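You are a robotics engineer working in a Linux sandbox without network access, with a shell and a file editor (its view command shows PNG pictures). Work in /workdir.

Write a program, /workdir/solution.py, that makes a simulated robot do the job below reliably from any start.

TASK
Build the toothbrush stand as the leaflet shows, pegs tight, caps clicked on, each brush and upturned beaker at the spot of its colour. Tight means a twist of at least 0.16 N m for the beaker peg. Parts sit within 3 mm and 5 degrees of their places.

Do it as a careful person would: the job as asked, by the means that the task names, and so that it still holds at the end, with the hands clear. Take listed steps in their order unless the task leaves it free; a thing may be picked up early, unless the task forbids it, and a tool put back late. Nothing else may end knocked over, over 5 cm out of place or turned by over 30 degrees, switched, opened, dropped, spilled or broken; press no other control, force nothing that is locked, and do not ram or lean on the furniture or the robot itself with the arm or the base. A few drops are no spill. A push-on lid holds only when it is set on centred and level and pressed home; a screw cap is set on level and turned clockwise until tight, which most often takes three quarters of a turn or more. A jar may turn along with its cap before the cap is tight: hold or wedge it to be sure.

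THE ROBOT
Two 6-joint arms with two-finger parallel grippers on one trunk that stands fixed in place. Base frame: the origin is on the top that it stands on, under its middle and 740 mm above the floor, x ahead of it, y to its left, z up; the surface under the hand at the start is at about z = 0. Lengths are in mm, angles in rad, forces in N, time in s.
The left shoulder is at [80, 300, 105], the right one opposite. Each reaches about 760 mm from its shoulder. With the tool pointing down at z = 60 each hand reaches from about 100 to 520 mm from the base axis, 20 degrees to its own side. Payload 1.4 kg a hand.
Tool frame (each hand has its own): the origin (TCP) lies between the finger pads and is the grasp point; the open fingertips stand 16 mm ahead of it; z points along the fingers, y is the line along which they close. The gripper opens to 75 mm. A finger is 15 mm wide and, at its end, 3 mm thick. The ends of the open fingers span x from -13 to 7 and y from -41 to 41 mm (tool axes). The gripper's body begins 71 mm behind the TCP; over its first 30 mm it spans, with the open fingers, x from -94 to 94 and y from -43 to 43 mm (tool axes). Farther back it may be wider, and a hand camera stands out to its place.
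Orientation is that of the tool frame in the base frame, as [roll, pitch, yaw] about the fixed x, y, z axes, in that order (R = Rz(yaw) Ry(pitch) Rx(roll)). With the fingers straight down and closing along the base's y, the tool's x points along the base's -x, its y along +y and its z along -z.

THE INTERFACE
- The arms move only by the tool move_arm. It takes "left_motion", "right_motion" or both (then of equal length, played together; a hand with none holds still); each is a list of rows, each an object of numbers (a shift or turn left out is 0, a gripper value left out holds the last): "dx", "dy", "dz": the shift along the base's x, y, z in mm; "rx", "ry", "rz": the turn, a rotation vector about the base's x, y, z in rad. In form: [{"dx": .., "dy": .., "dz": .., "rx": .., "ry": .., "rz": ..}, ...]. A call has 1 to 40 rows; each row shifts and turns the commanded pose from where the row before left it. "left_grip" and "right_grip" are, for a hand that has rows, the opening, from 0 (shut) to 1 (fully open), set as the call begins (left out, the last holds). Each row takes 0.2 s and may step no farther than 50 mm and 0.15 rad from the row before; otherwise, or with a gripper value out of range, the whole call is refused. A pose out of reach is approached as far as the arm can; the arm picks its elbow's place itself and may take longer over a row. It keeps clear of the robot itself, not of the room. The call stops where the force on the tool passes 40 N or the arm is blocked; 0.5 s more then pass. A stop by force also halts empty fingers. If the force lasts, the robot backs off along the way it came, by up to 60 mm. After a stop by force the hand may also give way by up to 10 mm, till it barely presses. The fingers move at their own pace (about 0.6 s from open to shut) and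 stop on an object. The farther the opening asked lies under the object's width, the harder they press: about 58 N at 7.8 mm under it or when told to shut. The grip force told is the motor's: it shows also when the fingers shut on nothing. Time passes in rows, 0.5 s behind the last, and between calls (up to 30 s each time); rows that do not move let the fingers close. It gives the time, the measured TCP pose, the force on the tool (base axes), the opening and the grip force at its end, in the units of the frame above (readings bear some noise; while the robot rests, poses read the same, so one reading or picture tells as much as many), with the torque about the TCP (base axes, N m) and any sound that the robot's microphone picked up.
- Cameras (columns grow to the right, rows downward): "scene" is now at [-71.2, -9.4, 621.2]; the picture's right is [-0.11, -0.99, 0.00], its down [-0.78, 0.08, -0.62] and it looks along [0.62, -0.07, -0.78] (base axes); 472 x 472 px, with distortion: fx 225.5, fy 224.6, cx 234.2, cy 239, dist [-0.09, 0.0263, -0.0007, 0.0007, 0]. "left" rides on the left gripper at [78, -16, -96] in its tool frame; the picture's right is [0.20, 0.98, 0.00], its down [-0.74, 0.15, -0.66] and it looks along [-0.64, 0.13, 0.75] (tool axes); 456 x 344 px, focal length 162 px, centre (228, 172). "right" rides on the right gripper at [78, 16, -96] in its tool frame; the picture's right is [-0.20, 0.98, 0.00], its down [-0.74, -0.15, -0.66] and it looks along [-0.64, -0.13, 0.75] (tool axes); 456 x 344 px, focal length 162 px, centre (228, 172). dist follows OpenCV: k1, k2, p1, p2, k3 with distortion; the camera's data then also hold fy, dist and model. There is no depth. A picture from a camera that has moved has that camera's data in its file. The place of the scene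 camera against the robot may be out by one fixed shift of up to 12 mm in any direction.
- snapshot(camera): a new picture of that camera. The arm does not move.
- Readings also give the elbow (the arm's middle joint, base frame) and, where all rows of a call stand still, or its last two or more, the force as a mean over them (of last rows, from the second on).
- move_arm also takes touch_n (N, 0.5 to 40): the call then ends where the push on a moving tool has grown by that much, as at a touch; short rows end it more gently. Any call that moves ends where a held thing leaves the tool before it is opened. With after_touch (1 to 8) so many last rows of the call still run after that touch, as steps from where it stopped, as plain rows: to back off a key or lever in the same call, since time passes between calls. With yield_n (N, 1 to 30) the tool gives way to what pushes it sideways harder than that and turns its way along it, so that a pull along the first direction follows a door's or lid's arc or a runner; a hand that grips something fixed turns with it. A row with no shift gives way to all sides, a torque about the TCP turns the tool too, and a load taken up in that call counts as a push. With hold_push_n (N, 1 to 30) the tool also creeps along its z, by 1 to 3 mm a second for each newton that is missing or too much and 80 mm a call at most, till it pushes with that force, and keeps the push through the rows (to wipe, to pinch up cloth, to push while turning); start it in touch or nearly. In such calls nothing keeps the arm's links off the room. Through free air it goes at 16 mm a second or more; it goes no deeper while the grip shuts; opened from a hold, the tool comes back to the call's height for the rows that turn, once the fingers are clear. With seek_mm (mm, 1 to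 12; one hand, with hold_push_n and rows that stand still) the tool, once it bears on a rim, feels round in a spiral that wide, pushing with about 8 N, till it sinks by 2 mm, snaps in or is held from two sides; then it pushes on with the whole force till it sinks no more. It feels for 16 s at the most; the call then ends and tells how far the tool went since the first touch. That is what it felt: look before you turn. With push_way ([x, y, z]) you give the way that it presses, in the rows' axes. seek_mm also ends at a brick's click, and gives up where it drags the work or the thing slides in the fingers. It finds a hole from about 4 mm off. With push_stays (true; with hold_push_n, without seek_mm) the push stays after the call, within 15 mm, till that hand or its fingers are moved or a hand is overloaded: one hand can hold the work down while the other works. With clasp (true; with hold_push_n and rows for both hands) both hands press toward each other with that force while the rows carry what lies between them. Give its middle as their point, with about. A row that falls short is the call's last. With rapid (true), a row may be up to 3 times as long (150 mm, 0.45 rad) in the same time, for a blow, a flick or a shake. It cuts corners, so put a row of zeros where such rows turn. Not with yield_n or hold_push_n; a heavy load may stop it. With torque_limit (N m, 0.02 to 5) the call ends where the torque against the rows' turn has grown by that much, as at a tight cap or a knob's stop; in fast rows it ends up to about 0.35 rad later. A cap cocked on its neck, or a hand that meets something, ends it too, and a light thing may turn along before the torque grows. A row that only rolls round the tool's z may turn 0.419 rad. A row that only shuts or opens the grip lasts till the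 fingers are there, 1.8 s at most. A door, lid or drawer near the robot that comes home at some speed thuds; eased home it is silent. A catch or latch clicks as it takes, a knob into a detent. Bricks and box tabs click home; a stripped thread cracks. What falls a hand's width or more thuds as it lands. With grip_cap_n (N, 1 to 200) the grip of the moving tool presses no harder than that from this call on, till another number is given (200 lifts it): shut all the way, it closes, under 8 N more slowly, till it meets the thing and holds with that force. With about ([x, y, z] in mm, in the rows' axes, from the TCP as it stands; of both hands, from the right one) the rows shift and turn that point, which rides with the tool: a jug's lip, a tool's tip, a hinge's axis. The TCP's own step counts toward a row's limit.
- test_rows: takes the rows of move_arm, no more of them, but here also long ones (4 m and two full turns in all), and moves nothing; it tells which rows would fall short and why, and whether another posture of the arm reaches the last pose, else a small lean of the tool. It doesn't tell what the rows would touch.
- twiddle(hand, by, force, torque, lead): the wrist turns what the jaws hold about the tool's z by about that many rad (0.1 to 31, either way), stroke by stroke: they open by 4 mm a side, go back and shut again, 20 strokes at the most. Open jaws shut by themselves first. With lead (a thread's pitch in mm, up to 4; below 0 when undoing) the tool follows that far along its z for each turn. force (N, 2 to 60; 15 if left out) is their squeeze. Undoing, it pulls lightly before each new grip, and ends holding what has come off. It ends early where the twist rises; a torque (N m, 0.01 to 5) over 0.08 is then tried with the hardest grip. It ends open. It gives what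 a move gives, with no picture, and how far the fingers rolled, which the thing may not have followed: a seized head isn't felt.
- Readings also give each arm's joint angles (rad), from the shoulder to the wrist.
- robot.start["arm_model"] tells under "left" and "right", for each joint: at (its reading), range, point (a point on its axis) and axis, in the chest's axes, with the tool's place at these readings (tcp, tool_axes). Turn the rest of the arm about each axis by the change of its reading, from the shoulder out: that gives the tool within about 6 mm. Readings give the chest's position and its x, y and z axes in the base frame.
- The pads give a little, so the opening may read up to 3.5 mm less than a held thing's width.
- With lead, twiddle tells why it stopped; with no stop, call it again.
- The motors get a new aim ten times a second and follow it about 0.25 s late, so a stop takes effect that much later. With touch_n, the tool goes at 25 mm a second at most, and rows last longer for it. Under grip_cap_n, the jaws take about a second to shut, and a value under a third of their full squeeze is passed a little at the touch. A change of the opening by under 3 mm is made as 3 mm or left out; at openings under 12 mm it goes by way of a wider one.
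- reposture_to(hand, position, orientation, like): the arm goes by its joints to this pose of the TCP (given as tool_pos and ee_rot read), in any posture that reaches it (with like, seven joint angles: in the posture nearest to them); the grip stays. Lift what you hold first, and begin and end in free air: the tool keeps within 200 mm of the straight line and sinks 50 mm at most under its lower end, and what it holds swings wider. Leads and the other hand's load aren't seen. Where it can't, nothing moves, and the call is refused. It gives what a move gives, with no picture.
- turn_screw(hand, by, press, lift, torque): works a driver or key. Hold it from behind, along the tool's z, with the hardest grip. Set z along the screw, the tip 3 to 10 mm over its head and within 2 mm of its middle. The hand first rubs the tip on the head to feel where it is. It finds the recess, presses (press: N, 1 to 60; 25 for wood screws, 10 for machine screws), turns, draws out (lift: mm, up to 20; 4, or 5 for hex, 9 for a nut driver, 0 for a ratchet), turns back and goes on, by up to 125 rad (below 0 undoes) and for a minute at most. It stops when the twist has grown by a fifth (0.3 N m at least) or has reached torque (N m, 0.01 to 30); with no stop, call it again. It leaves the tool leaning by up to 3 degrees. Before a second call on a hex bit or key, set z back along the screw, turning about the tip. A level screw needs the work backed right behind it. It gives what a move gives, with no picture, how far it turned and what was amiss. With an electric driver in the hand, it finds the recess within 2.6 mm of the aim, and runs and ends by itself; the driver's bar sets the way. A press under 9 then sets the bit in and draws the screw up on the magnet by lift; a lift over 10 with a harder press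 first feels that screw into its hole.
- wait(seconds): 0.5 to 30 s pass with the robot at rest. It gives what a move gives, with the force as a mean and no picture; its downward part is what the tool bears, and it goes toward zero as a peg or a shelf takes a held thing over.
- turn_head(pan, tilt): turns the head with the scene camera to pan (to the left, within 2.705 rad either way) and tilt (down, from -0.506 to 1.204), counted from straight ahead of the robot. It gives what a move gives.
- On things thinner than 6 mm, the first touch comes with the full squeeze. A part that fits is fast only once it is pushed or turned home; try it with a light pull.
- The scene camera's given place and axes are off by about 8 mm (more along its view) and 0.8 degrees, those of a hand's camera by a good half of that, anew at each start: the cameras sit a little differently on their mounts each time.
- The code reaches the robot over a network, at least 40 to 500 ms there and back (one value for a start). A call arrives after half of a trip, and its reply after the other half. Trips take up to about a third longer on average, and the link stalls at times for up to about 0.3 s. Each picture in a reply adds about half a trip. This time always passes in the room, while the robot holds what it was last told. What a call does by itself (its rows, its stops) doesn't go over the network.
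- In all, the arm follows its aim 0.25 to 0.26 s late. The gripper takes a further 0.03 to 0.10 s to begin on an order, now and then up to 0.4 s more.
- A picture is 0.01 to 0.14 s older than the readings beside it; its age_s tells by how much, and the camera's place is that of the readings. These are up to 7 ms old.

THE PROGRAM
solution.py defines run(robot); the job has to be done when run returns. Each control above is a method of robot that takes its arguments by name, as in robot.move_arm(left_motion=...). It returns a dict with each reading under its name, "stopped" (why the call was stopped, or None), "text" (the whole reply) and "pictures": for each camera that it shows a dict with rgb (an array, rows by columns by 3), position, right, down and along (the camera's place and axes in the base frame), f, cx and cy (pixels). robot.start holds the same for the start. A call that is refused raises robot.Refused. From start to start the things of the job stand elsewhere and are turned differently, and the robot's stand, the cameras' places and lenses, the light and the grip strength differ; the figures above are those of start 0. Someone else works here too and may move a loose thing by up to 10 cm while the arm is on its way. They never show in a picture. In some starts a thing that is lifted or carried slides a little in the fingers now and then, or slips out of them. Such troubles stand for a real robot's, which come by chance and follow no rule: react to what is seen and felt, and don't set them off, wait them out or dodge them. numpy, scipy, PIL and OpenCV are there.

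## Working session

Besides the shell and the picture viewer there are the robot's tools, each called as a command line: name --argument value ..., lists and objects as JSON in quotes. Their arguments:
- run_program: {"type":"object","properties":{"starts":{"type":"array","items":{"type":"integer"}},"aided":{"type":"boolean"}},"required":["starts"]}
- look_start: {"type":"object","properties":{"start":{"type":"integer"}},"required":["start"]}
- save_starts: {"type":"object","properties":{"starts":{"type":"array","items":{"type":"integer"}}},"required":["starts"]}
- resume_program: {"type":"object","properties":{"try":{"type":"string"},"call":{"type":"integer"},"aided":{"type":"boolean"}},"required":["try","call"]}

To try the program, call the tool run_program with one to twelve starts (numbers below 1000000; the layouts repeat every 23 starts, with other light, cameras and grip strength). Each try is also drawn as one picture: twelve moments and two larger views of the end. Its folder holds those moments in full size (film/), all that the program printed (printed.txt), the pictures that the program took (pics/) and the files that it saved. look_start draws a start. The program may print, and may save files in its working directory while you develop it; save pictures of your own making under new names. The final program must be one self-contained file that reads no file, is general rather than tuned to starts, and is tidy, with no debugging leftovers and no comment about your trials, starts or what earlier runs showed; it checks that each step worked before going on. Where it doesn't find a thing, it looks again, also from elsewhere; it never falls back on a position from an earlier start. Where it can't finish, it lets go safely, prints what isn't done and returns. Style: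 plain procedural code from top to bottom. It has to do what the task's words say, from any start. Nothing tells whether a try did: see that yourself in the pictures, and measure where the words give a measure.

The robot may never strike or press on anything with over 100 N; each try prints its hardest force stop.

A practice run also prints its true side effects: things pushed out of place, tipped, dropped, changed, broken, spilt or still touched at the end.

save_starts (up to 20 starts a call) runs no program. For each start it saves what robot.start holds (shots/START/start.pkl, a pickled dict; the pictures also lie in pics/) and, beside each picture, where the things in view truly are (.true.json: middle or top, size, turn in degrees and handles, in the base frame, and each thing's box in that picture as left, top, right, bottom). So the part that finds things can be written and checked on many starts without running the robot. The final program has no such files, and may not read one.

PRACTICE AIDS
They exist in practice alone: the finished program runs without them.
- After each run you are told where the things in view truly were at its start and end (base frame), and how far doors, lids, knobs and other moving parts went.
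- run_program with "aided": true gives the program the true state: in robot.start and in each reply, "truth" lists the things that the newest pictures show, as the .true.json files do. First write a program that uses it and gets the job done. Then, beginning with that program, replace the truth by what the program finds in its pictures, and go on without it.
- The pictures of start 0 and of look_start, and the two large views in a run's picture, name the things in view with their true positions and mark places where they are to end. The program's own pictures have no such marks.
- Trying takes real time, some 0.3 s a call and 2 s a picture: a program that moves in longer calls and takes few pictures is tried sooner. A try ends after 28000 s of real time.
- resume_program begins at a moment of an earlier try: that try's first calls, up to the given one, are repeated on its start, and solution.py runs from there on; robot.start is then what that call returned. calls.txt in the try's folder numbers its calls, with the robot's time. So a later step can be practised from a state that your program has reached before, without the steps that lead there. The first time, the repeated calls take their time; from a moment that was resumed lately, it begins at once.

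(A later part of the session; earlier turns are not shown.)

```bash
cd /workdir && cat src/k_steps.py src/y_setup.py src/z_run.py
```

```text
# ---------------------------------------------------------------- taking and setting down

def look(arm, *first):
    return study(snap(arm.side), first)


def set_gap(arm, gap, **options):
    send(arm, [arm.aim], gap, **options)


def relax(arm):
    """Aims the joints at where they are, so that the hand presses on nothing."""
    send(arm, [arm.joints + arm.lag.mean(0)])


def pick(thing, move):
    arm, grip_point = move.arm, np.zeros((1, 3))
    planned = thing.pose @ move.grasp
    go(arm, joints_for(arm, planned @ shift(z=-move.back)), move.opening)
    for back in (move.back, 12):
        if back < move.back:
            slide(arm, thing.pose @ move.grasp @ shift(z=-back))
        loosen(thing, 0.15 * play_of(thing))
        seen = look(arm, thing)[0]
        if seen is False and back == move.back:
            thing.pose = None
            raise Setback("the %s is not where it was" % thing.name)
        miss = untwist(inv(planned) @ thing.pose @ move.grasp)
        if norm(miss[:3]) > 8 or norm(miss[3:]) > 0.15:
            slide(arm, planned @ shift(z=-move.back))
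            raise Setback("the %s lies elsewhere than thought" % thing.name)
    slide(arm, thing.pose @ move.grasp, 4)
    settle(arm, thing.pose @ move.grasp, grip_point, 0.8)
    set_gap(arm, 0, grip_cap_n=thing.kind.squeeze)
    print("    gap", arm.gap, arm.reply[arm.side + "_grasp_force"])  # dev
    if not -4.5 < arm.gap - move.width < 3:
        thing.missed.append(move.key)
        set_gap(arm, move.opening)
        slide(arm, tool_now(arm) @ shift(z=-move.back))
        raise Setback("the fingers did not close on the %s" % thing.name)
    miss = untwist(inv(tool_now(arm)) @ thing.pose @ move.grasp)
    pose = twist(miss * [1, 0, 1, 0, 1, 0]) @ inv(move.grasp)
    believe(thing, pose, adjoint(inv(pose)) * [0.8, 0.4, 0.8, 0.01, 0.015, 0.01])
    arm.held, arm.move, thing.holder, thing.handled, thing.place, thing.missed = thing, move, arm, True, None, []
    slide(arm, shift(z=thing.joint.lift) @ tool_now(arm))
    check_held(arm)


def check_held(arm):
    thing = arm.held
    loosen(thing, 0.1 * play_of(thing))
    look(arm, thing)
    print("    held", untwist(thing.pose @ arm.move.grasp).round(3), arm.gap)  # dev
    if arm.gap < arm.move.width - 5:
        raise Setback("the %s slipped out of the fingers" % thing.name)


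def let_go(arm):
    thing = arm.held
    relax(arm)
    pose = tool_now(arm) @ thing.pose
    arm.held = thing.holder = None
    believe(thing, pose, doubt_of(pose, 1.5, 1, 0.02, 0.02, thing.points.mean(0)))
    set_gap(arm, arm.move.opening)
    slide(arm, tool_now(arm) @ shift(z=-arm.move.back))
    return look(arm, thing)[0]


def tool_for(arm, goal, height):
    return shift(z=height) @ goal @ inv(arm.held.pose)


def height_over(arm, goal):
    """How far the held thing's lower end is above where the goal has it."""
    return (tool_now(arm) @ arm.held.pose)[2, 3] - goal[2, 3]


def bring(arm, goal, lift):
    joints = joints_for(arm, tool_for(arm, goal, lift))
    if np.isnan(joints).any():
        raise Setback("out of the %s arm's reach" % arm.side)
    go(arm, joints)
    check_held(arm)


def set_down(arm, goal):
    bring(arm, goal, 25)
    slide(arm, tool_for(arm, goal, 5))
    slide(arm, tool_for(arm, goal, -1.5), 2, free=False)
    print("    down", height_over(arm, goal).round(2))  # dev


def insert(arm, goal, joint):
    thing = arm.held
    bring(arm, goal, joint.depth + 14)
    ends = carry(thing.pose, joint.ends)
    slide(arm, tool_for(arm, goal, joint.depth + 4))
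    for _ in range(3):
        check_held(arm)
        if norm(carry(tool_now(arm), ends) - carry(tool_for(arm, goal, joint.depth + 3), ends), axis=1).max() < 0.5:
            break
        settle(arm, tool_for(arm, goal, joint.depth + 3), ends, 0.4)
    for height in (joint.depth - 4, -2):
        slide(arm, tool_for(arm, goal, height), 2 if height > 0 else 4, free=False)
        print("    in", height, untwist(inv(goal) @ tool_now(arm) @ thing.pose).round(3), arm.reply[arm.side + "_force"], extra(arm.reply))  # dev


def make(move):
    thing, arm = move.thing, move.arm
    print(" move", thing.name, thing.paint, arm.side, "tilt %.0f cost %.1f" % (np.degrees(move.tilt), move.cost), move.goal[:3, 3].round())  # dev
    pick(thing, move)
    thing.joint, thing.stops = move.joint, move.stops
    if move.joint.depth:
        insert(arm, move.goal, move.joint)
    else:
        set_down(arm, move.goal)
    thing.place = move.place
    let_go(arm)
    print("  placed", thing.name, untwist(inv(move.goal) @ thing.pose).round(3))  # dev


def tasks_of(step):
    """The things that could go to the open places of a step."""
    return [(thing, place) for name, paint, place in step if not any(thing.place is place for thing in named(name))
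            for thing in named(name) if thing.place is None and paint in (None, thing.paint)]


def build():
    for step in world.steps:
        while tasks_of(step):
            checkpoint()  # dev
            make(choose(tasks_of(step)))


def places():
    """The steps of the leaflet: each a list of a kind of thing, its paint if that matters, and its place on the foot."""
    brushes, beakers = linear_sum_assignment(-world.spots[:4, :4])[1], linear_sum_assignment(-world.spots[4:, 4:])[1] + 4
    return [[("dish", None, shift(z=14.5))], [("post", None, shift(x, 0, 7.5)) for x in (-SOCKET_X, SOCKET_X)],
            [("bridge", None, shift(z=100.8))], [("cap", None, shift(x, 0, 112.8)) for x in (-SOCKET_X, SOCKET_X)],
            [("peg", None, shift(x, 0, FOOT_TOP)) for x in (-STUD_X, STUD_X)],
            [("beaker", paint, shift(SPOTS[k, 0], 0, 31.5)) for paint, k in zip(SPOT_PAINTS[4:], beakers)],
            [("brush", paint, shift(SPOTS[k, 0], 0, 27)) for paint, k in zip(SPOT_PAINTS, brushes)]]


def set_up(robot):
    start = robot.start
    world.robot = robot
    square = np.array([(-20, -20, 0), (20, -20, 0), (20, 20, 0), (-20, 20, 0)])
    mast = [cone(0, 0, 0, 8, 116, 116), box(0, 0, 8, 50, 84, 84), loft(square, square + [-245, 0, 700])]
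    world.fixed.append(Bag(name="mast", paint="dark", solids=mast, pose=shift(), holder=None))
    for side, sign in (("left", -1), ("right", 1)):
        tool, shoulder = pose_in(start, side), shift(60, -300 * sign, 105)
        mount, joints = inv(tool) @ given_pose(start["pictures"][side]), solve(shoulder, tool)
        offsets, sags = [0.01, 0.015, 0.025, 0.045, 0.02, 0.045], [0, 0.001, 0.002, 0.005, 0.01, 0]
        pedestal = Bag(name="pedestal", paint="dark", pose=shift(*shoulder[:2, 3]), holder=None,
                       solids=[box(0, 0, 0, 8, 84, 206), cone(0, 0, 8, 145, 96, 110)])
        world.fixed.append(pedestal)
        world.arms.append(Bag(
            side=side, sign=sign, shoulder=shoulder, pedestal=pedestal, given_mount=mount, command=tool,
            joints=joints, aim=joints, rest=joints, parked=True, lag=np.outer([-1, 1], FRICTION + BACKLASH),
            gap=start[side + "_finger_gap"], held=None, reply=start,
            errors=np.r_[np.zeros(6), 0, 0.001, 0.003, 0.005, 0.02, 0, np.zeros(6)],
            slot=add_unknowns(np.r_[offsets, sags, WANDER]),
            base=add_frame(shoulder @ turn(Y, -0.013), [9, 4, 4, 0.008, 0.01, 0.005]),
            mount=add_frame(mount, [4.5, 4.5, 5, 0.008, 0.008, 0.008])))
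    world.scene = add_frame(np.eye(4), [10, 10, 12, 0.02, 0.02, 0.02])
    for name, paint in INVENTORY:
        kind = KINDS[name]
        world.things.append(add_frame(None, [0] * 6, name=name, paint=paint, kind=kind, solids=kind.solids,
                                      points=kind.points, coarse=kind.coarse, holder=None, loose=bool(kind.holds),
                                      handled=False, place=None, missed=[], stops=[], sighting=None,
                                      joint=JOINTS[FIXTURES[name][0] if name in FIXTURES else "table"]))


def run(robot):
    set_up(robot)
    survey()
    world.steps = places()
    build()
```

```bash
cd /workdir && python dev/build.py exp=x1.py report && ls runs && tail -5 /tmp/f0.txt
```

```text
002_start1
004_start0
005_start0
006_start0
006_start11
006_start3
006_start8
007_start3
008_start0
008_start10
008_start3
008_start9
  at beaker orange [ 254.8 -204.7   74.9] -104.3
  at peg white [ 254.8 -204.8   68.2] 89.6
  at peg white [257.9  85.9  67.9] -60.1
  at cap dark [257.5  26.6 121.5] 119.3
  at cap dark [ 255.4 -145.4  121.5] -120.9
```

run_program --starts '[0,9]'

```text
start 0: the program ran to its end; ended at 173 s after 70 calls; force stops 0; side effects: none; picture: runs/009_start0/film.png
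truly, at the start (base frame, mm): drip dish middle [486.0, 249.0, 10.0], turned 94.0 degrees; brush bridge middle [436.0, -156.0, 6.0], turned 128.0 degrees; bamboo post middle [378.0, 243.0, 65.0], turned -90.0 degrees; bamboo post middle [378.0, 187.0, 65.0], turned -90.0 degrees; green beaker middle [374.0, -525.0, 43.0], turned -119.0 degrees; orange beaker middle [231.0, -334.0, 43.0], turned 126.0 degrees; red toothbrush middle [365.0, -355.0, 97.0], turned -90.0 degrees; yellow toothbrush middle [365.0, -435.0, 97.0], turned -90.0 degrees; pink toothbrush middle [365.0, -315.0, 97.0], turned -90.0 degrees; black toothbrush middle [365.0, -395.0, 97.0], turned -90.0 degrees; post cap middle [132.0, 37.0, 9.0], turned 167.0 degrees; beaker peg middle [163.0, 344.0, 16.0], turned 74.0 degrees; post cap middle [181.0, 238.0, 9.0], turned 179.0 degrees; beaker peg middle [375.0, 317.0, 16.0], turned -45.0 degrees; mouthwash bottle middle [703.0, 470.0, 107.0], turned -95.0 degrees; lid middle [703.0, 470.0, 202.0], turned -95.0 degrees
truly, at the end (base frame, mm): drip dish middle [486.0, 249.0, 10.0], turned 94.0 degrees; brush bridge middle [436.0, -156.0, 6.0], turned 128.0 degrees; bamboo post middle [378.0, 243.0, 65.0], turned -90.0 degrees; bamboo post middle [378.0, 187.0, 65.0], turned -90.0 degrees; green beaker middle [374.0, -525.0, 43.0], turned -119.0 degrees; orange beaker middle [231.0, -334.0, 43.0], turned 126.0 degrees; red toothbrush middle [365.0, -355.0, 97.0], turned -90.0 degrees; yellow toothbrush middle [365.0, -435.0, 97.0], turned -90.0 degrees; pink toothbrush middle [365.0, -315.0, 97.0], turned -90.0 degrees; black toothbrush middle [365.0, -395.0, 97.0], turned -90.0 degrees; post cap middle [132.0, 37.0, 9.0], turned 167.0 degrees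; beaker peg middle [163.0, 344.0, 16.0], turned 74.0 degrees; post cap middle [181.0, 238.0, 9.0], turned 179.0 degrees; beaker peg middle [375.0, 317.0, 16.0], turned -45.0 degrees; shower gel bottle flip lid middle [703.0, -590.0, 180.0], turned to -0.0 degrees (shut 0.0, open 150.0); shower gel bottle middle [703.0, -590.0, 88.0], turned -85.0 degrees
truly, parts that move: shower gel bottle flip lid turns from 0 (shut) to 150 (open) degrees: -0 at the start, -0 to -0 on the way, -0 at the end
/0 brus6/0 brus6/1 brid9/0 dish9/0 beak10/0 beak10/0 peg8/0 peg8/0 cap10/0 cap10/0
#55  look left 
#56  look scene foot8/0 leaf9/1 rack8/0 hold8/0 post9/0 post9/0 brus6/0 brus7/0 brid9/0 dish9/0 beak10/0 beak10/0 peg8/0 peg8/0 cap10/0 cap10/0
#59  look right foot9/1 post8/0 post6/0 brid9/1 peg7/2 cap10/0 cap10/0
#60  look scene foot9/0 leaf10/1 post7/0 dish!5/0 beak10/0 peg8/0 peg7/0 cap10/0
#62  look right rack7/2 brus7/1 brus7/1 brus7/1 brid10/1 beak9/1 beak8/1
#63  look scene foot8/0 leaf9/1 rack9/0 hold8/0 post9/0 post9/0 brus!5/0 brus6/0 brid9/0 dish9/0 beak9/0 beak10/0 peg8/0 peg8/0 cap10/0 cap10/0
#66  look right 
#67  look scene foot8/0 leaf9/1 rack9/0 hold9/0 post9/0 post8/0 brus!5/0 brus6/0 brus6/0 brid9/0 dish9/0 beak10/0 beak10/0 peg7/0 peg8/0 cap10/0 cap10/0
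#69  look right rack!5/2 brus6/1 brus7/1 brus6/1 brid9/2 beak9/1
#70  look scene foot8/0 leaf9/1 rack9/0 hold8/0 post9/0 post9/0 brus!5/0 brus!5/0 brus6/0 brus6/0 brid9/0 dish9/0 beak10/0 beak10/0 peg9/0 peg8/0 cap10/0 cap10/0
== checkpoint 70 t=173 cpu=17
[[24.6  0.   0.   0.   0.   0. ]
 [ 0.  26.   0.   0.   0.   0. ]
 [ 0.3  0.  27.   0.   0.   0. ]
 [ 0.   0.   0.  24.9  0.   0. ]
 [ 0.   0.   0.   0.  22.   0. ]
 [ 0.   0.1  0.   0.   0.  21.1]]
[  2.091   6.259 -30.326 -21.441  11.13    7.511   0.      1.386   3.538  -1.159  18.584   0.   ] [[ -5.704  -9.812 -12.215 -18.986 -21.228 -22.148]
 [ 13.677  14.28   11.567  11.192  17.245  12.628]] [ 0.5  -0.45  1.5   1.25  0.    0.  ]
[ 1.597  9.867 -6.823 23.66  -3.382 19.64   0.     0.837  3.256  3.71  22.52   0.   ] [[ -5.829  -1.12  -12.339 -10.946 -17.81  -15.194]
 [ 10.181  11.921  21.573  11.578  11.144   8.56 ]] [-0.5  -0.45  1.5   1.25  0.    0.  ]
END t=173 cpu=17
  at foot cream [249.7 -57.   10.6] -90.0
  at leaflet paper [629.4 -26.9 132.5] -87.4
  at rack wood [ 359.1 -371.7   25.4] -90.3
  at holder wood [370.1 218.5  10.3] 90.2
  at post wood [370.6 190.5  64.3] -90.0
  at post wood [370.3 246.5  64.3] -90.0
  at brush red [ 356.9 -352.3   96.5] -93.9
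  at brush yellow [ 357.  -432.1   96.9] -93.2
  at brush pink [ 356.8 -312.2   96.7] -92.1
  at brush dark [ 356.9 -392.4   97. ] -94.9
  at bridge wood [ 428.  -152.9    6. ] 128.1
  at dish white [479.1 252.3   9.4] -86.0
  at beaker green [ 365.7 -522.2   43.1] 66.8
  at beaker orange [ 222.2 -331.3   43.1] 67.3
  at peg white [368.3 320.3  16.6] 104.9
  at peg white [154.4 348.9  16.3] -105.3
  at cap dark [123.9  39.6   8.5] 35.4
  at cap dark [172.5 241.6   8.5] -65.9

start 9: the program ran to its end; ended at 107 s after 45 calls; force stops 0; side effects: none; picture: runs/009_start9/film.png
truly, at the start (base frame, mm): drip dish middle [367.0, 149.0, 10.0], turned -22.0 degrees; brush bridge middle [247.0, 7.0, 6.0], turned -171.0 degrees; bamboo post middle [510.0, 329.0, 65.0], turned -135.0 degrees; bamboo post middle [470.0, 289.0, 65.0], turned -135.0 degrees; green beaker middle [-112.0, 25.0, 43.0], turned 156.0 degrees; orange beaker middle [-67.0, 242.0, 43.0], turned -65.0 degrees; red toothbrush middle [78.0, -85.0, 97.0], turned -135.0 degrees; yellow toothbrush middle [21.0, -141.0, 97.0], turned -135.0 degrees; pink toothbrush middle [106.0, -57.0, 97.0], turned -135.0 degrees; black toothbrush middle [49.0, -113.0, 97.0], turned -135.0 degrees; post cap middle [287.0, 467.0, 9.0], turned -41.0 degrees; beaker peg middle [323.0, 548.0, 16.0], turned -85.0 degrees; post cap middle [350.0, 455.0, 9.0], turned 167.0 degrees; beaker peg middle [565.0, 480.0, 16.0], turned 176.0 degrees; shower gel bottle middle [151.0, -490.0, 88.0], turned -130.0 degrees; leaflet middle [475.0, -62.0, 133.0], turned -138.0 degrees
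truly, at the end (base frame, mm): drip dish middle [367.0, 149.0, 10.0], turned -22.0 degrees; brush bridge middle [247.0, 7.0, 6.0], turned -171.0 degrees; bamboo post middle [510.0, 329.0, 65.0], turned -135.0 degrees; bamboo post middle [470.0, 289.0, 65.0], turned -135.0 degrees; green beaker middle [-112.0, 25.0, 43.0], turned 156.0 degrees; orange beaker middle [-67.0, 242.0, 43.0], turned -65.0 degrees; red toothbrush middle [78.0, -85.0, 97.0], turned -135.0 degrees; yellow toothbrush middle [21.0, -141.0, 97.0], turned -135.0 degrees; pink toothbrush middle [106.0, -57.0, 97.0], turned -135.0 degrees; black toothbrush middle [49.0, -113.0, 97.0], turned -135.0 degrees; post cap middle [287.0, 467.0, 9.0], turned -41.0 degrees; beaker peg middle [323.0, 548.0, 16.0], turned -85.0 degrees; post cap middle [350.0, 455.0, 9.0], turned 167.0 degrees; beaker peg middle [565.0, 480.0, 16.0], turned 176.0 degrees; shower gel bottle middle [151.0, -490.0, 88.0], turned -130.0 degrees; stand foot middle [211.0, 199.0, 16.0], turned -135.0 degrees
truly, parts that move: shower gel bottle flip lid turns from 0 (shut) to 150 (open) degrees: -0 at the start, -0 to -0 on the way, -0 at the end
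oot9/1 leaf10/0 hold6/1 brid9/1 dish8/0 cap!6/0 cap!5/1
#20  look right foot7/2 hold!3/0 post9/1 post9/1 dish8/1
#22    shifted brush [-3.54  0.99  0.69  0.    0.02 -0.05]
  look right foot9/2 rack!4/3 brus6/1 brid10/0 beak9/1
#24  look right foot9/1 leaf10/0 post9/0 brid7/1 dish8/0 cap!7/1
#25  look scene foot9/2 leaf9/1 rack7/0 hold10/0 post8/0 post8/0 brus6/2 brid9/1 dish8/0 beak10/1 beak9/0 peg6/0 peg7/0 cap!7/0 cap!7/0
#28  look left peg!4/2
#29  look scene foot9/1 leaf10/1 rack8/0 hold10/0 post8/0 post9/0 brus7/1 brid9/1 dish8/0 beak10/0 beak10/0 peg!5/0
#32  look right leaf9/1 rack!5/3 brus8/1 brus9/1 brid9/1
#33  look scene foot9/2 leaf10/1 rack8/0 hold10/0 post8/0 post9/0 brus!5/1 brus7/1 brid9/1 dish8/0 beak10/1 beak10/0 peg!5/0 peg7/0 cap!6/0 cap!7/0
#37  look left beak!4/4
#38  look scene foot9/1 leaf10/1 rack9/0 hold10/0 post8/0 post9/0 brus!5/1 brus7/1 brid9/1 dish8/0 beak8/0 peg6/0 peg!4/0 cap!7/0 cap8/0
#40  look left leaf9/1 post10/1 brid9/0 dish9/1
#41  look scene foot9/1 leaf10/0 rack8/0 hold10/0 post8/0 post!7/0 brus!5/1 brus7/1 brid9/1 dish8/0 beak10/0 beak9/0 peg6/0 cap!5/0
#44  look right 
#45  look scene foot9/1 leaf10/0 rack8/0 hold10/0 post8/0 post!7/0 brus!6/1 brus7/1 brid9/1 dish8/0 beak9/0 beak10/0 peg!5/0 peg7/0 cap!7/0 cap!7/0
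Traceback (most recent call last):
  File "solution.py", line 1572, in run
    _run(Counted(robot, 0))
    ~~~~^^^^^^^^^^^^^^^^^^^
  File "solution.py", line 1495, in run
    survey()
    ~~~~~~^^
  File "solution.py", line 1206, in survey
    explore(world.things)
    ~~~~~~~^^^^^^^^^^^^^^
  File "solution.py", line 1153, in explore
    go(arm, joints)
    ~~^^^^^^^^^^^^^
  File "solution.py", line 988, in go
    raise Setback("no clear way for the %s arm" % arm.side)
<run_path>.Setback: no clear way for the right arm

END t=107 cpu=17
  at foot cream [205.8 203.7  10.6] -135.1
  at leaflet paper [461.3 -43.7 132.3] -136.9
  at rack wood [ 59.1 -98.1  25.4] -135.3
  at holder wood [485.9 313.4  10.2] 45.2
  at post wood [505.6 332.4  64. ] -134.7
  at post wood [466.1 292.8  63.6] -135.1
  at brush red [ 72.1 -80.8  96.7] -134.6
  at brush pink [100.8 -53.1  96.7] -131.1
  at bridge wood [241.7  10.5   5.9] -170.9
  at dish white [362.7 152.7  10. ] 158.4
  at beaker green [-119.6   28.4   43.2] 162.3
  at beaker orange [-73.1 246.6  43.1] -53.9
  at peg white [563.3 485.7  16.3] -2.6
  at peg white [322.2 556.8  16.3] 95.5
  at cap dark [345.4 460.3   8.5] 76.2
  at cap dark [282.9 472.3   8.5] -59.0
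```

```bash
cd /workdir && cat runs/009_start0/printed.txt | cut -c1-200 | head -70; ls runs/009_start0 | head -80 | tr '\n' ' '
```

```text
#0  look scene foot8/0 leaf9/3 rack8/5 hold7/1 brid9/0 dish8/0 beak9/2 beak10/1 peg8/0 cap10/0 cap10/0
#3  look scene foot8/0 leaf9/1 rack8/0 hold8/0 brid9/0 dish9/0 beak9/0 beak10/0 peg9/0 cap10/0 cap10/0
back 534.9600807889519
#6  look scene foot8/0 leaf9/1 rack8/0 hold7/0 brid9/0 dish9/0 beak10/0 beak10/0 peg8/0 cap10/0 cap10/0
#8  look left foot9/3 leaf10/1 hold7/1 post10/1 brid8/0 cap10/1
#10  look left foot9/1 post9/0 beak10/0
#12  look left foot8/3 hold8/0 post9/0 cap10/1
#14  look left foot9/2 leaf10/0 brid9/1 beak10/0 cap10/1
#16  look left foot9/2 leaf10/0 rack8/1 hold8/0 post10/0 brid9/1 beak10/0
#17  look scene foot8/0 leaf9/1 rack8/0 hold6/0 post8/0 brid8/0 beak10/0 beak10/0 cap10/0 cap10/0
#20  look right foot8/1 rack8/2 brus8/1 brid9/0 beak8/1 cap8/0
#22  look right foot9/1 rack9/1 brid9/1 beak10/0
#24  look right foot9/2 leaf10/1 post7/0 cap8/0 cap9/0
#26    shifted peg [ 0.42 -1.78  0.87 -0.02 -0.    0.  ]
  look right foot8/1 leaf10/1 hold7/0 post9/0 post10/0 brid8/0 dish9/1 beak9/1 peg6/0
#28  look right foot9/1 rack8/0 brus7/0 brid9/0 beak10/0
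#29  look scene foot9/0 leaf9/1 hold8/0 post9/0 post7/0 brid9/0 dish9/0 beak10/0 beak8/0 peg8/1 peg8/1 cap10/0 cap10/0
#31  look right 
#32  look scene foot8/0 leaf9/1 hold9/0 post8/0 post8/0 brus6/0 brid9/0 dish9/0 peg8/1 peg9/0 cap10/0 cap10/0
#34    shifted beaker [-0.1   1.34  0.08  0.02 -0.01 -0.  ]
  look right leaf10/0 rack9/2 brus8/0 brid10/2 beak9/1
#35  look scene foot8/0 leaf9/1 rack9/0 hold8/0 post8/0 post9/0 brus6/0 brid9/0 dish9/0 beak10/0 peg8/1 peg8/0 cap10/0 cap10/0
#37  look right 
#38  look scene foot9/0 leaf9/1 hold8/0 post9/0 post9/0 brus!3/0 brid9/0 dish9/0 peg8/1 peg8/0 cap10/0 cap10/0
#41  look left leaf10/0 post10/1 post10/2 dish9/1
#42  look scene foot8/0 leaf9/1 rack8/0 hold8/0 post9/0 post9/0 brus7/0 brid9/0 dish9/0 beak9/0 beak10/0 peg9/0 peg8/0 cap10/0 cap10/0
#44  look left 
#45  look scene foot8/0 leaf9/1 rack8/0 hold8/0 post9/0 post8/0 brus7/0 brid9/0 dish9/0 beak10/0 beak10/0 peg8/0 peg8/0 cap10/0 cap10/0
#48  look right foot7/1 leaf9/2 rack!4/1 brid9/1
#49  look scene foot8/0 leaf9/1 rack8/0 hold8/0 post9/0 post9/0 brus6/0 brid9/0 dish9/0 beak10/0 peg8/0 peg7/0 cap10/0 cap10/0
#51  look right rack7/1 brus!5/0 brus7/1 beak9/1 beak9/1
#52  look scene foot8/0 leaf9/1 rack9/0 hold8/0 post8/0 post9/0 brus6/0 brus6/1 brid9/0 dish9/0 beak10/0 beak10/0 peg8/0 peg8/0 cap10/0 cap10/0
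#55  look left 
#56  look scene foot8/0 leaf9/1 rack8/0 hold8/0 post9/0 post9/0 brus6/0 brus7/0 brid9/0 dish9/0 beak10/0 beak10/0 peg8/0 peg8/0 cap10/0 cap10/0
#59  look right foot9/1 post8/0 post6/0 brid9/1 peg7/2 cap10/0 cap10/0
#60  look scene foot9/0 leaf10/1 post7/0 dish!5/0 beak10/0 peg8/0 peg7/0 cap10/0
#62  look right rack7/2 brus7/1 brus7/1 brus7/1 brid10/1 beak9/1 beak8/1
#63  look scene foot8/0 leaf9/1 rack9/0 hold8/0 post9/0 post9/0 brus!5/0 brus6/0 brid9/0 dish9/0 beak9/0 beak10/0 peg8/0 peg8/0 cap10/0 cap10/0
#66  look right 
#67  look scene foot8/0 leaf9/1 rack9/0 hold9/0 post9/0 post8/0 brus!5/0 brus6/0 brus6/0 brid9/0 dish9/0 beak10/0 beak10/0 peg7/0 peg8/0 cap10/0 cap10/0
#69  look right rack!5/2 brus6/1 brus7/1 brus6/1 brid9/2 beak9/1
#70  look scene foot8/0 leaf9/1 rack9/0 hold8/0 post9/0 post9/0 brus!5/0 brus!5/0 brus6/0 brus6/0 brid9/0 dish9/0 beak10/0 beak10/0 peg9/0 peg8/0 cap10/0 cap10/0
== checkpoint 70 t=173 cpu=17
[[24.6  0.   0.   0.   0.   0. ]
 [ 0.  26.   0.   0.   0.   0. ]
 [ 0.3  0.  27.   0.   0.   0. ]
 [ 0.   0.   0.  24.9  0.   0. ]
 [ 0.   0.   0.   0.  22.   0. ]
 [ 0.   0.1  0.   0.   0.  21.1]]
[  2.091   6.259 -30.326 -21.441  11.13    7.511   0.      1.386   3.538  -1.159  18.584   0.   ] [[ -5.704  -9.812 -12.215 -18.986 -21.228 -22.148]
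 [ 13.677  14.28   11.567  11.192  17.245  12.628]] [ 0.5  -0.45  1.5   1.25  0.    0.  ]
[ 1.597  9.867 -6.823 23.66  -3.382 19.64   0.     0.837  3.256  3.71  22.52   0.   ] [[ -5.829  -1.12  -12.339 -10.946 -17.81  -15.194]
 [ 10.181  11.921  21.573  11.578  11.144   8.56 ]] [-0.5  -0.45  1.5   1.25  0.    0.  ]
END t=173 cpu=17
  at foot cream [249.7 -57.   10.6] -90.0
  at leaflet paper [629.4 -26.9 132.5] -87.4
  at rack wood [ 359.1 -371.7   25.4] -90.3
  at holder wood [370.1 218.5  10.3] 90.2
  at post wood [370.6 190.5  64.3] -90.0
  at post wood [370.3 246.5  64.3] -90.0
  at brush red [ 356.9 -352.3   96.5] -93.9
  at brush yellow [ 357.  -432.1   96.9] -93.2
  at brush pink [ 356.8 -312.2   96.7] -92.1
  at brush dark [ 356.9 -392.4   97. ] -94.9
  at bridge wood [ 428.  -152.9    6. ] 128.1
  at dish white [479.1 252.3   9.4] -86.0
  at beaker green [ 365.7 -522.2   43.1] 66.8
  at beaker orange [ 222.2 -331.3   43.1] 67.3
  at peg white [368.3 320.3  16.6] 104.9
  at peg white [154.4 348.9  16.3] -105.3
calls.txt cp_0070.pkl film film.png pics printed.txt solution.py st_0003.pkl st_0006.pkl st_0008.pkl st_0010.pkl st_0012.pkl st_0014.pkl st_0016.pkl st_0017.pkl st_0020.pkl st_0022.pkl st_0024.pkl st_0026.pkl st_0028.pkl st_0029.pkl st_0031.pkl st_0032.pkl st_0034.pkl st_0035.pkl st_0037.pkl st_0038.pkl st_0041.pkl st_0042.pkl st_0044.pkl st_0045.pkl st_0048.pkl st_0049.pkl st_0051.pkl st_0052.pkl st_0055.pkl st_0056.pkl st_0059.pkl st_0060.pkl st_0062.pkl st_0063.pkl st_0066.pkl st_0067.pkl st_0069.pkl st_0070.pkl 
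```

View /workdir/runs/009_start0/film.png

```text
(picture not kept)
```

```bash
cd /workdir && cat dev/ed.py && cat >> dev/tail.py <<'E'


_make = make
MADE = [0]


def make(move):
    if MADE[0] >= LIMIT:
        raise SystemExit
    MADE[0] += 1
    return _make(move)
E
cat > dev/build.py <<'E'
"""build.py final | build.py [resume=path] [exp=file] [report] [limit=N]"""
import sys,glob,re
src=''.join(open(f).read() for f in sorted(glob.glob('/workdir/src/*.py')))
A=dict((a.split('=')+[1])[:2] for a in sys.argv[1:])
if 'final' in A:
    src=''.join(l for l in src.splitlines(True) if not l.rstrip().endswith('# dev'));src=re.sub(r'\n{4,}','\n\n\n',src)
else:
    src+=open('/workdir/dev/tail.py').read()+'\nRESUME=%r\nREPORT=%r\nKEEP=%r\nLIMIT=%s\n'%(A.get('resume') and '/workdir/'+A['resume'],'report' in A,'nokeep' not in A,A.get('limit',999))
    if 'exp' in A: src+=open('/workdir/dev/'+A['exp']).read()
compile(src,'solution.py','exec');open('/workdir/solution.py','w').write(src)
E
python dev/build.py resume=runs/009_start0/cp_0070.pkl limit=3; tail -3 runs/009_start0/calls.txt | cut -c1-200
```

```text
def sub(f,a,b):
    f='/workdir/src/'+f if '/' not in f else f
    s=open(f).read(); assert s.count(a)==1,(f,s.count(a),a); open(f,'w').write(s.replace(a,b))
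68 172.6 s move_arm
69 172.7 s snapshot
70 173.1 s snapshot
```

resume_program --try "009_start0" --call 70

```text
start 0: the program ran to its end; ended at 352 s after 133 calls; force stops 0; side effects: none; picture: runs/010_start0/film.png
truly, at the start (base frame, mm): drip dish middle [486.0, 249.0, 10.0], turned 94.0 degrees; brush bridge middle [436.0, -156.0, 6.0], turned 128.0 degrees; bamboo post middle [378.0, 243.0, 65.0], turned -90.0 degrees; bamboo post middle [378.0, 187.0, 65.0], turned -90.0 degrees; green beaker middle [374.0, -525.0, 43.0], turned -119.0 degrees; orange beaker middle [231.0, -334.0, 43.0], turned 126.0 degrees; red toothbrush middle [365.0, -355.0, 97.0], turned -90.0 degrees; yellow toothbrush middle [365.0, -435.0, 97.0], turned -90.0 degrees; pink toothbrush middle [365.0, -315.0, 97.0], turned -90.0 degrees; black toothbrush middle [365.0, -395.0, 97.0], turned -90.0 degrees; post cap middle [132.0, 37.0, 9.0], turned 167.0 degrees; beaker peg middle [163.0, 344.0, 16.0], turned 74.0 degrees; post cap middle [181.0, 238.0, 9.0], turned 179.0 degrees; beaker peg middle [375.0, 317.0, 16.0], turned -45.0 degrees; mouthwash bottle middle [703.0, 470.0, 107.0], turned -95.0 degrees; lid middle [703.0, 470.0, 202.0], turned -95.0 degrees
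truly, at the end (base frame, mm): drip dish middle [258.0, -56.0, 27.0], turned 90.0 degrees; brush bridge middle [436.0, -156.0, 6.0], turned 128.0 degrees; bamboo post middle [258.0, -146.0, 65.0], turned -180.0 degrees; bamboo post middle [258.0, 26.0, 65.0], turned -90.0 degrees; green beaker middle [374.0, -525.0, 43.0], turned -119.0 degrees; orange beaker middle [231.0, -334.0, 43.0], turned 126.0 degrees; red toothbrush middle [365.0, -355.0, 97.0], turned -90.0 degrees; yellow toothbrush middle [365.0, -435.0, 97.0], turned -90.0 degrees; pink toothbrush middle [365.0, -315.0, 97.0], turned -90.0 degrees; black toothbrush middle [365.0, -395.0, 97.0], turned -90.0 degrees; post cap middle [132.0, 37.0, 9.0], turned 167.0 degrees; beaker peg middle [163.0, 344.0, 16.0], turned 74.0 degrees; post cap middle [181.0, 238.0, 9.0], turned 179.0 degrees; stand foot middle [258.0, -60.0, 16.0], turned -90.0 degrees; leaflet middle [650.0, -28.0, 133.0], turned -87.0 degrees
truly, parts that move: shower gel bottle flip lid turns from 0 (shut) to 150 (open) degrees: -0 at the start, -0 to -0 on the way, -0 at the end
.7 -4.9  4.3 -0.3  3.6  3.2]
    settle 1.49 [ 3.3 -3.7 -0.2 -1.3  2.9 -1.4]
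    settle 2.52 [-1.1 -4.5 -1.9 -2.4 -2.2 -1.6]
    settle 1.29 [-0.2  5.2 -3.4 -1.1 -2.3  8.2]
    gap 17.5 58.1
#173  look left leaf9/0 hold9/0 post6/0 peg8/0
    held [ 1.151 -0.008  0.698  0.002  0.01  -0.   ] 17.5
#175  look left foot9/2 leaf10/0 post8/1 brus7/0 brid9/0 dish8/1 beak10/0
    held [ 1.205 -0.066 -0.18   0.001 -0.013  0.003] 17.5
#177  look left foot9/1 leaf10/0 post8/2 brus!4/0 brid9/1 dish8/1 beak10/0
    held [ 2.009 -0.116  0.522 -0.001 -0.031  0.004] 17.5
    settle 5.74 [ -1.   41.5 -55.6  44.2   0.1  -1.4]
    settle 4.25 [ 2.6 -4.9 -7.3  7.5  0.7 -2.3]
    settle 1.78 [ -0.8  -5.7  14.9 -15.8  -0.5   0.7]
    settle 2.31 [  2.1   3.4 -11.2   5.1   0.1   5. ]
    settle 3.36 [ -4.    2.4 -12.    7.   -0.3  -9.2]
    settle 2.37 [-4.3 -3.4  0.2  0.4 -1.9 -2.3]
#184  look left foot10/1 leaf10/0 post8/3 brus!5/0 brid9/0 dish8/1 beak10/1
    held [ 1.377 -0.065  0.541  0.005  0.013  0.004] 17.5
    settle 3.48 [  -3.1  -68.2  128.  -105.    -0.8    4.4]
    settle 2.06 [ 0.2  1.5  2.2 -7.9  1.8  3.8]
    settle 0.50 [ 0.3 -2.3  2.7 -0.7 -0.2 -3.9]
    settle 2.23 [ 0.4 -1.7 -5.5  5.  -2.2 -4.6]
    settle 1.61 [-1.1 -1.5  5.4 -1.3 -5.7  1.5]
    settle 2.52 [  0.2  11.3 -12.   10.4  -1.    4.1]
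#191    shifted brush [-0.08  1.52  0.13 -0.    0.    0.12]
  look left foot9/1 leaf10/0 post8/2 brus6/1 brid9/1 dish8/1 beak10/0
    held [ 0.961 -0.043  0.276  0.003 -0.008  0.004] 17.5
    settle 3.86 [ -1.2  34.3 -54.8  49.8  -4.2  -4.3]
    settle 2.22 [ 0.2 -1.3 -3.1 -1.7  1.4  1.5]
    settle 1.67 [ 1.1 -1.2  1.2 -5.   1.   5. ]
    settle 2.17 [-0.6 -1.5  6.3 -1.6 -7.4 -1. ]
    settle 1.54 [ 1.   3.1 -7.1  4.2 -5.  -3.9]
    settle 1.03 [ 1.2 -1.6 -1.   1.7  2.8 -2.4]
    in 9 [-0.657  0.686 11.745  0.002  0.002  0.004] [3.3, -7.8, 3.6] []
    in -2 [-0.303  0.88  11.403  0.017  0.008 -0.006] [2.5, -6.2, 6.1] []
#203  look left foot9/3 leaf9/0 rack9/0 post8/4 brus7/1 brus6/0 brus7/0 brus8/0 brid9/0 dish9/0 beak9/0
  placed post [ 1.997 -4.125  7.655 -0.006 -0.008 -0.01 ]
== checkpoint 203 t=352 cpu=8
Traceback (most recent call last):
  File "solution.py", line 1570, in run
    resume()
    ~~~~~~^^
  File "solution.py", line 1581, in resume
    build()
    ~~~~~^^
  File "solution.py", line 1450, in build
    make(choose(tasks_of(step)))
    ~~~~^^^^^^^^^^^^^^^^^^^^^^^^
  File "solution.py", line 1590, in make
    raise SystemExit
SystemExit

END t=352 cpu=8
```

```bash
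cd /workdir; cat runs/010_start0/printed.txt | cut -c1-150 | head -150; head -3 runs/010_start0/calls.txt; tail -2 runs/010_start0/calls.txt
```

```text
== checkpoint 70 t=0 cpu=1
 move dish white left tilt 0 cost 7.3 [250. -57.  15.]
#73  look left foot9/2 hold8/0 post9/0 post9/2 dish9/3 peg9/4
#75  look left foot9/1 hold6/1 post10/0 post10/1 dish9/1 peg10/2
    settle 1.50 [ 0.3  0.8 -2.6  8.3 -1.6 -1.3]
    settle 1.62 [-0.8 -0.4 -1.2  7.   3.7 -0.3]
    settle 1.13 [-0.4 -0.7 -1.4 -0.8 -2.3  2.9]
    settle 1.47 [ 2.4  0.9  0.   1.5 -2.   3.2]
    settle 3.00 [-4.9  0.3  1.7  0.5  4.1 -5.8]
    settle 2.49 [-4.9 -4.   4.9 -4.6  1.2 -9.5]
    gap 31.2 58.4
#85  look left foot9/0 hold!5/1 post9/0 post10/1 dish8/1 peg10/1
    held [-0.261 -0.325 -0.696 -0.006  0.001  0.002] 31.2
#87  look left foot9/1 leaf10/0 brid9/1 dish8/1
    held [-0.262 -0.418 -0.74  -0.009  0.005  0.001] 31.2
#89  look left foot9/1 leaf10/0 brid8/1 dish8/0
    held [-0.253 -0.463 -0.814 -0.011  0.006  0.001] 31.2
    settle 3.36 [  0.4  -0.9  14.8 -12.9   2.3   1.1]
    settle 0.91 [ 0.7  0.1 -0.1  1.7 -2.2 -5. ]
    settle 1.57 [ 0.1  0.7 -4.6  0.7 -2.9 -4.5]
    settle 1.86 [ 0.6 -0.9 -2.3 -0.4 -1.8  7.1]
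    settle 1.29 [-0.2  1.5 -3.7  0.4  1.   7.6]
    settle 0.71 [ 0.9 -0.6 -0.3 -1.5  1.6 -1.3]
#96  look left foot10/0 leaf9/0 brid8/0 dish8/0
    held [-0.261 -0.478 -0.762 -0.011  0.005  0.001] 31.2
    settle 7.22 [-1.3  1.9 15.4  2.7 -3.6  2.3]
    settle 1.99 [ 4.3 -1.7  2.4 -3.1  0.9 -3.6]
    settle 0.71 [ 0.4 -0.5  0.  -1.6 -0.9  1.6]
    settle 0.72 [-0.6 -1.8  2.  -3.7 -2.6 -0.1]
    settle 1.89 [ 3.7 -1.2  1.9  3.8  2.3  0.1]
    settle 2.04 [-0.4 -0.8 -4.6  1.8  3.2 -2.2]
#103  look left foot9/0 leaf10/0 brid8/0 dish8/0
    held [-0.265 -0.484 -0.746 -0.012  0.005  0.   ] 31.2
    settle 7.16 [-1.3 -1.2 21.6 -3.5 -1.4  0.5]
    settle 3.27 [ 0.3  2.8  4.3  2.8 -1.   2.5]
    settle 2.19 [ 4.1 -0.3  4.3 -2.7  0.1 -0.3]
    settle 2.61 [ 0.6 -2.  -3.6 -2.   2.1 -0. ]
    settle 4.29 [ 0.1 -1.8 15.  -3.7  0.6  1.6]
    settle 4.50 [ 0.1  0.6 10.9  0.6  1.4  1.5]
    in 2 [-3.576 -0.27   3.382  0.003  0.015  0.004] [2.7, -6.1, 7.9] []
    in -2 [-3.556 -0.565  3.137  0.002  0.015  0.006] [0.0, -3.9, 7.1] []
#115  look left foot9/1 leaf10/0 brid8/0 dish9/1
  placed dish [-4.208  0.437  3.374  0.023  0.043  0.005]
== checkpoint 115 t=235 cpu=3
 move post wood left tilt 0 cost 5.7 [250.  29.   8.]
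#117  look left foot7/1 leaf9/0 hold7/1 post9/1 post10/1 dish9/0 peg10/0 cap10/0
#119  look left foot8/1 leaf10/0 hold7/1 post10/1 post10/2 dish9/0 peg10/0
    settle 1.96 [-0.8 -2.8 -3.9  4.2 -0.7  1.6]
    settle 1.97 [ 4.8  1.  -3.8  2.1 -1.2 -0.2]
    settle 1.54 [ 4.   0.   1.7 -1.3 -0.7 -1.3]
    settle 1.51 [ 2.6 -0.1 -3.   6.  -0.1  6.7]
    settle 1.29 [-3.4 -0.1  0.7 -3.2 -0.7 -0.7]
    settle 0.84 [-2.3 -0.4  0.1  1.4 -0.4 -1.7]
    gap 17.5 57.8
#129  look left foot8/2 leaf10/0 hold6/1 post9/0 post10/1 dish10/0 peg10/0 cap10/0
    held [-0.245  0.022 -0.533 -0.004 -0.013 -0.002] 17.5
#131  look left foot9/1 leaf10/0 hold!5/0 post8/2 dish9/0 cap9/1
    held [-0.29  -0.038 -0.285  0.004 -0.002 -0.002] 17.5
#133  look left foot10/1 leaf10/0 hold!4/0 post7/0 dish8/0 cap9/1
    held [-0.19  -0.041 -0.333  0.004 -0.001 -0.004] 17.5
    settle 1.75 [ 1.6  0.8  5.3 -3.5 -0.3  1.9]
    settle 1.09 [ 0.8  0.4 -4.5  5.2  2.  -1.1]
    settle 2.04 [-2.7 -2.4 -3.2  3.2  1.5  0.1]
    settle 1.63 [-4.1 -0.2 -5.2  3.  -4.6  3.7]
    settle 0.58 [-3.1 -0.9  1.6 -0.4 -3.5 -6.1]
    settle 1.36 [ 2.5 -1.7  3.7 -6.9  5.   1.2]
#140  look left foot10/1 leaf10/0 hold!5/0 post8/1 dish8/0 cap8/0
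    held [-0.209 -0.044  0.129  0.007  0.013 -0.005] 17.5
    settle 2.09 [ -0.4 -16.1  19.4 -21.3   2.8   3.6]
    settle 1.71 [ 3.4  0.6  5.4 -6.   3.7  6.2]
    settle 3.12 [ 0.2 -6.2 -3.1  3.8 -5.  -5.2]
    settle 2.15 [-0.7 -5.2 13.5 -8.2 -5.2  1.1]
    settle 3.38 [ 0.5  2.1  8.9 -3.2  3.8  6.4]
    settle 1.58 [-0.  -0.1 -4.2  1.2 -1.8  2.1]
#147  look left foot10/1 leaf10/0 hold!4/0 post8/0 dish9/0 cap9/0
    held [-0.383 -0.049  0.251  0.009  0.018 -0.006] 17.5
    settle 2.34 [-5.7 -7.2  5.1 -8.2 -3.4 -5.8]
    settle 3.25 [-5.6 -0.1  1.3 -1.8  5.3 -0.3]
    settle 1.46 [-2.4  1.3 -0.8  2.2  2.8  2.4]
    settle 0.58 [-0.7 -0.5  0.9  1.1  0.5  3. ]
    settle 1.66 [ 4.2  2.  -1.9  2.5 -0.1  3.8]
    settle 2.18 [ -7.7   0.2   0.3   1.   -3.9 -10.7]
    in 9 [-0.463 -0.998  9.343  0.002  0.004  0.001] [0.9, 0.9, 2.4] []
    in -2 [-0.517 -1.156 -0.79   0.002  0.005  0.003] [-0.5, -0.9, 4.8] []
#159  look left foot9/1 leaf10/0 hold6/1 post9/1 dish9/0 cap8/0
  placed post [ 0.127 -0.126 -0.316 -0.005 -0.006  0.002]
== checkpoint 159 t=291 cpu=5
 move post wood left tilt 22 cost 5.9 [ 250. -143.    8.]
#161  look left leaf10/0 hold9/0 post9/0 peg6/1
#163  look left leaf10/0 hold9/1 post8/0 peg7/0
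    settle 1.08 [-2.8 -1.   5.4 -4.5 -6.9  3.5]
    settle 1.72 [7.1 1.3 0.7 2.9 7.4 2.6]
    settle 2.08 [ 6.7 -4.9  4.3 -0.3  3.6  3.2]
    settle 1.49 [ 3.3 -3.7 -0.2 -1.3  2.9 -1.4]
    settle 2.52 [-1.1 -4.5 -1.9 -2.4 -2.2 -1.6]
    settle 1.29 [-0.2  5.2 -3.4 -1.1 -2.3  8.2]
    gap 17.5 58.1
#173  look left leaf9/0 hold9/0 post6/0 peg8/0
    held [ 1.151 -0.008  0.698  0.002  0.01  -0.   ] 17.5
#175  look left foot9/2 leaf10/0 post8/1 brus7/0 brid9/0 dish8/1 beak10/0
    held [ 1.205 -0.066 -0.18   0.001 -0.013  0.003] 17.5
#177  look left foot9/1 leaf10/0 post8/2 brus!4/0 brid9/1 dish8/1 beak10/0
    held [ 2.009 -0.116  0.522 -0.001 -0.031  0.004] 17.5
    settle 5.74 [ -1.   41.5 -55.6  44.2   0.1  -1.4]
    settle 4.25 [ 2.6 -4.9 -7.3  7.5  0.7 -2.3]
    settle 1.78 [ -0.8  -5.7  14.9 -15.8  -0.5   0.7]
    settle 2.31 [  2.1   3.4 -11.2   5.1   0.1   5. ]
    settle 3.36 [ -4.    2.4 -12.    7.   -0.3  -9.2]
    settle 2.37 [-4.3 -3.4  0.2  0.4 -1.9 -2.3]
#184  look left foot10/1 leaf10/0 post8/3 brus!5/0 brid9/0 dish8/1 beak10/1
    held [ 1.377 -0.065  0.541  0.005  0.013  0.004] 17.5
    settle 3.48 [  -3.1  -68.2  128.  -105.    -0.8    4.4]
    settle 2.06 [ 0.2  1.5  2.2 -7.9  1.8  3.8]
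    settle 0.50 [ 0.3 -2.3  2.7 -0.7 -0.2 -3.9]
    settle 2.23 [ 0.4 -1.7 -5.5  5.  -2.2 -4.6]
    settle 1.61 [-1.1 -1.5  5.4 -1.3 -5.7  1.5]
    settle 2.52 [  0.2  11.3 -12.   10.4  -1.    4.1]
#191    shifted brush [-0.08  1.52  0.13 -0.    0.    0.12]
  look left foot9/1 leaf10/0 post8/2 brus6/1 brid9/1 dish8/1 beak10/0
    held [ 0.961 -0.043  0.276  0.003 -0.008  0.004] 17.5
    settle 3.86 [ -1.2  34.3 -54.8  49.8  -4.2  -4.3]
    settle 2.22 [ 0.2 -1.3 -3.1 -1.7  1.4  1.5]
    settle 1.67 [ 1.1 -1.2  1.2 -5.   1.   5. ]
    settle 2.17 [-0.6 -1.5  6.3 -1.6 -7.4 -1. ]
    settle 1.54 [ 1.   3.1 -7.1  4.2 -5.  -3.9]
    settle 1.03 [ 1.2 -1.6 -1.   1.7  2.8 -2.4]
    in 9 [-0.657  0.686 11.745  0.002  0.002  0.004] [3.3, -7.8, 3.6] []
    in -2 [-0.303  0.88  11.403  0.017  0.008 -0.006] [2.5, -6.2, 6.1] []
#203  look left foot9/3 leaf9/0 rack9/0 post8/4 brus7/1 brus6/0 brus7/0 brus8/0 brid9/0 dish9/0 beak9/0
  placed post [ 1.997 -4.125  7.655 -0.006 -0.008 -0.01 ]
== checkpoint 203 t=352 cpu=8
Traceback (most recent call last):
  File "solution.py", line 1570, in run
    resume()
    ~~~~~~^^
  File "solution.py", line 1581, in resume
    build()
    ~~~~~^^
  File "solution.py", line 1450, in build
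    make(choose(tasks_of(step)))
    ~~~~^^^^^^^^^^^^^^^^^^^^^^^^
  File "solution.py", line 1590, in make
    raise SystemExit
SystemExit

END t=352 cpu=8
1 6.0 s move_arm
2 8.6 s move_arm
3 8.8 s snapshot
202 351.8 s move_arm
203 351.9 s snapshot
```

View /workdir/runs/010_start0/film.png

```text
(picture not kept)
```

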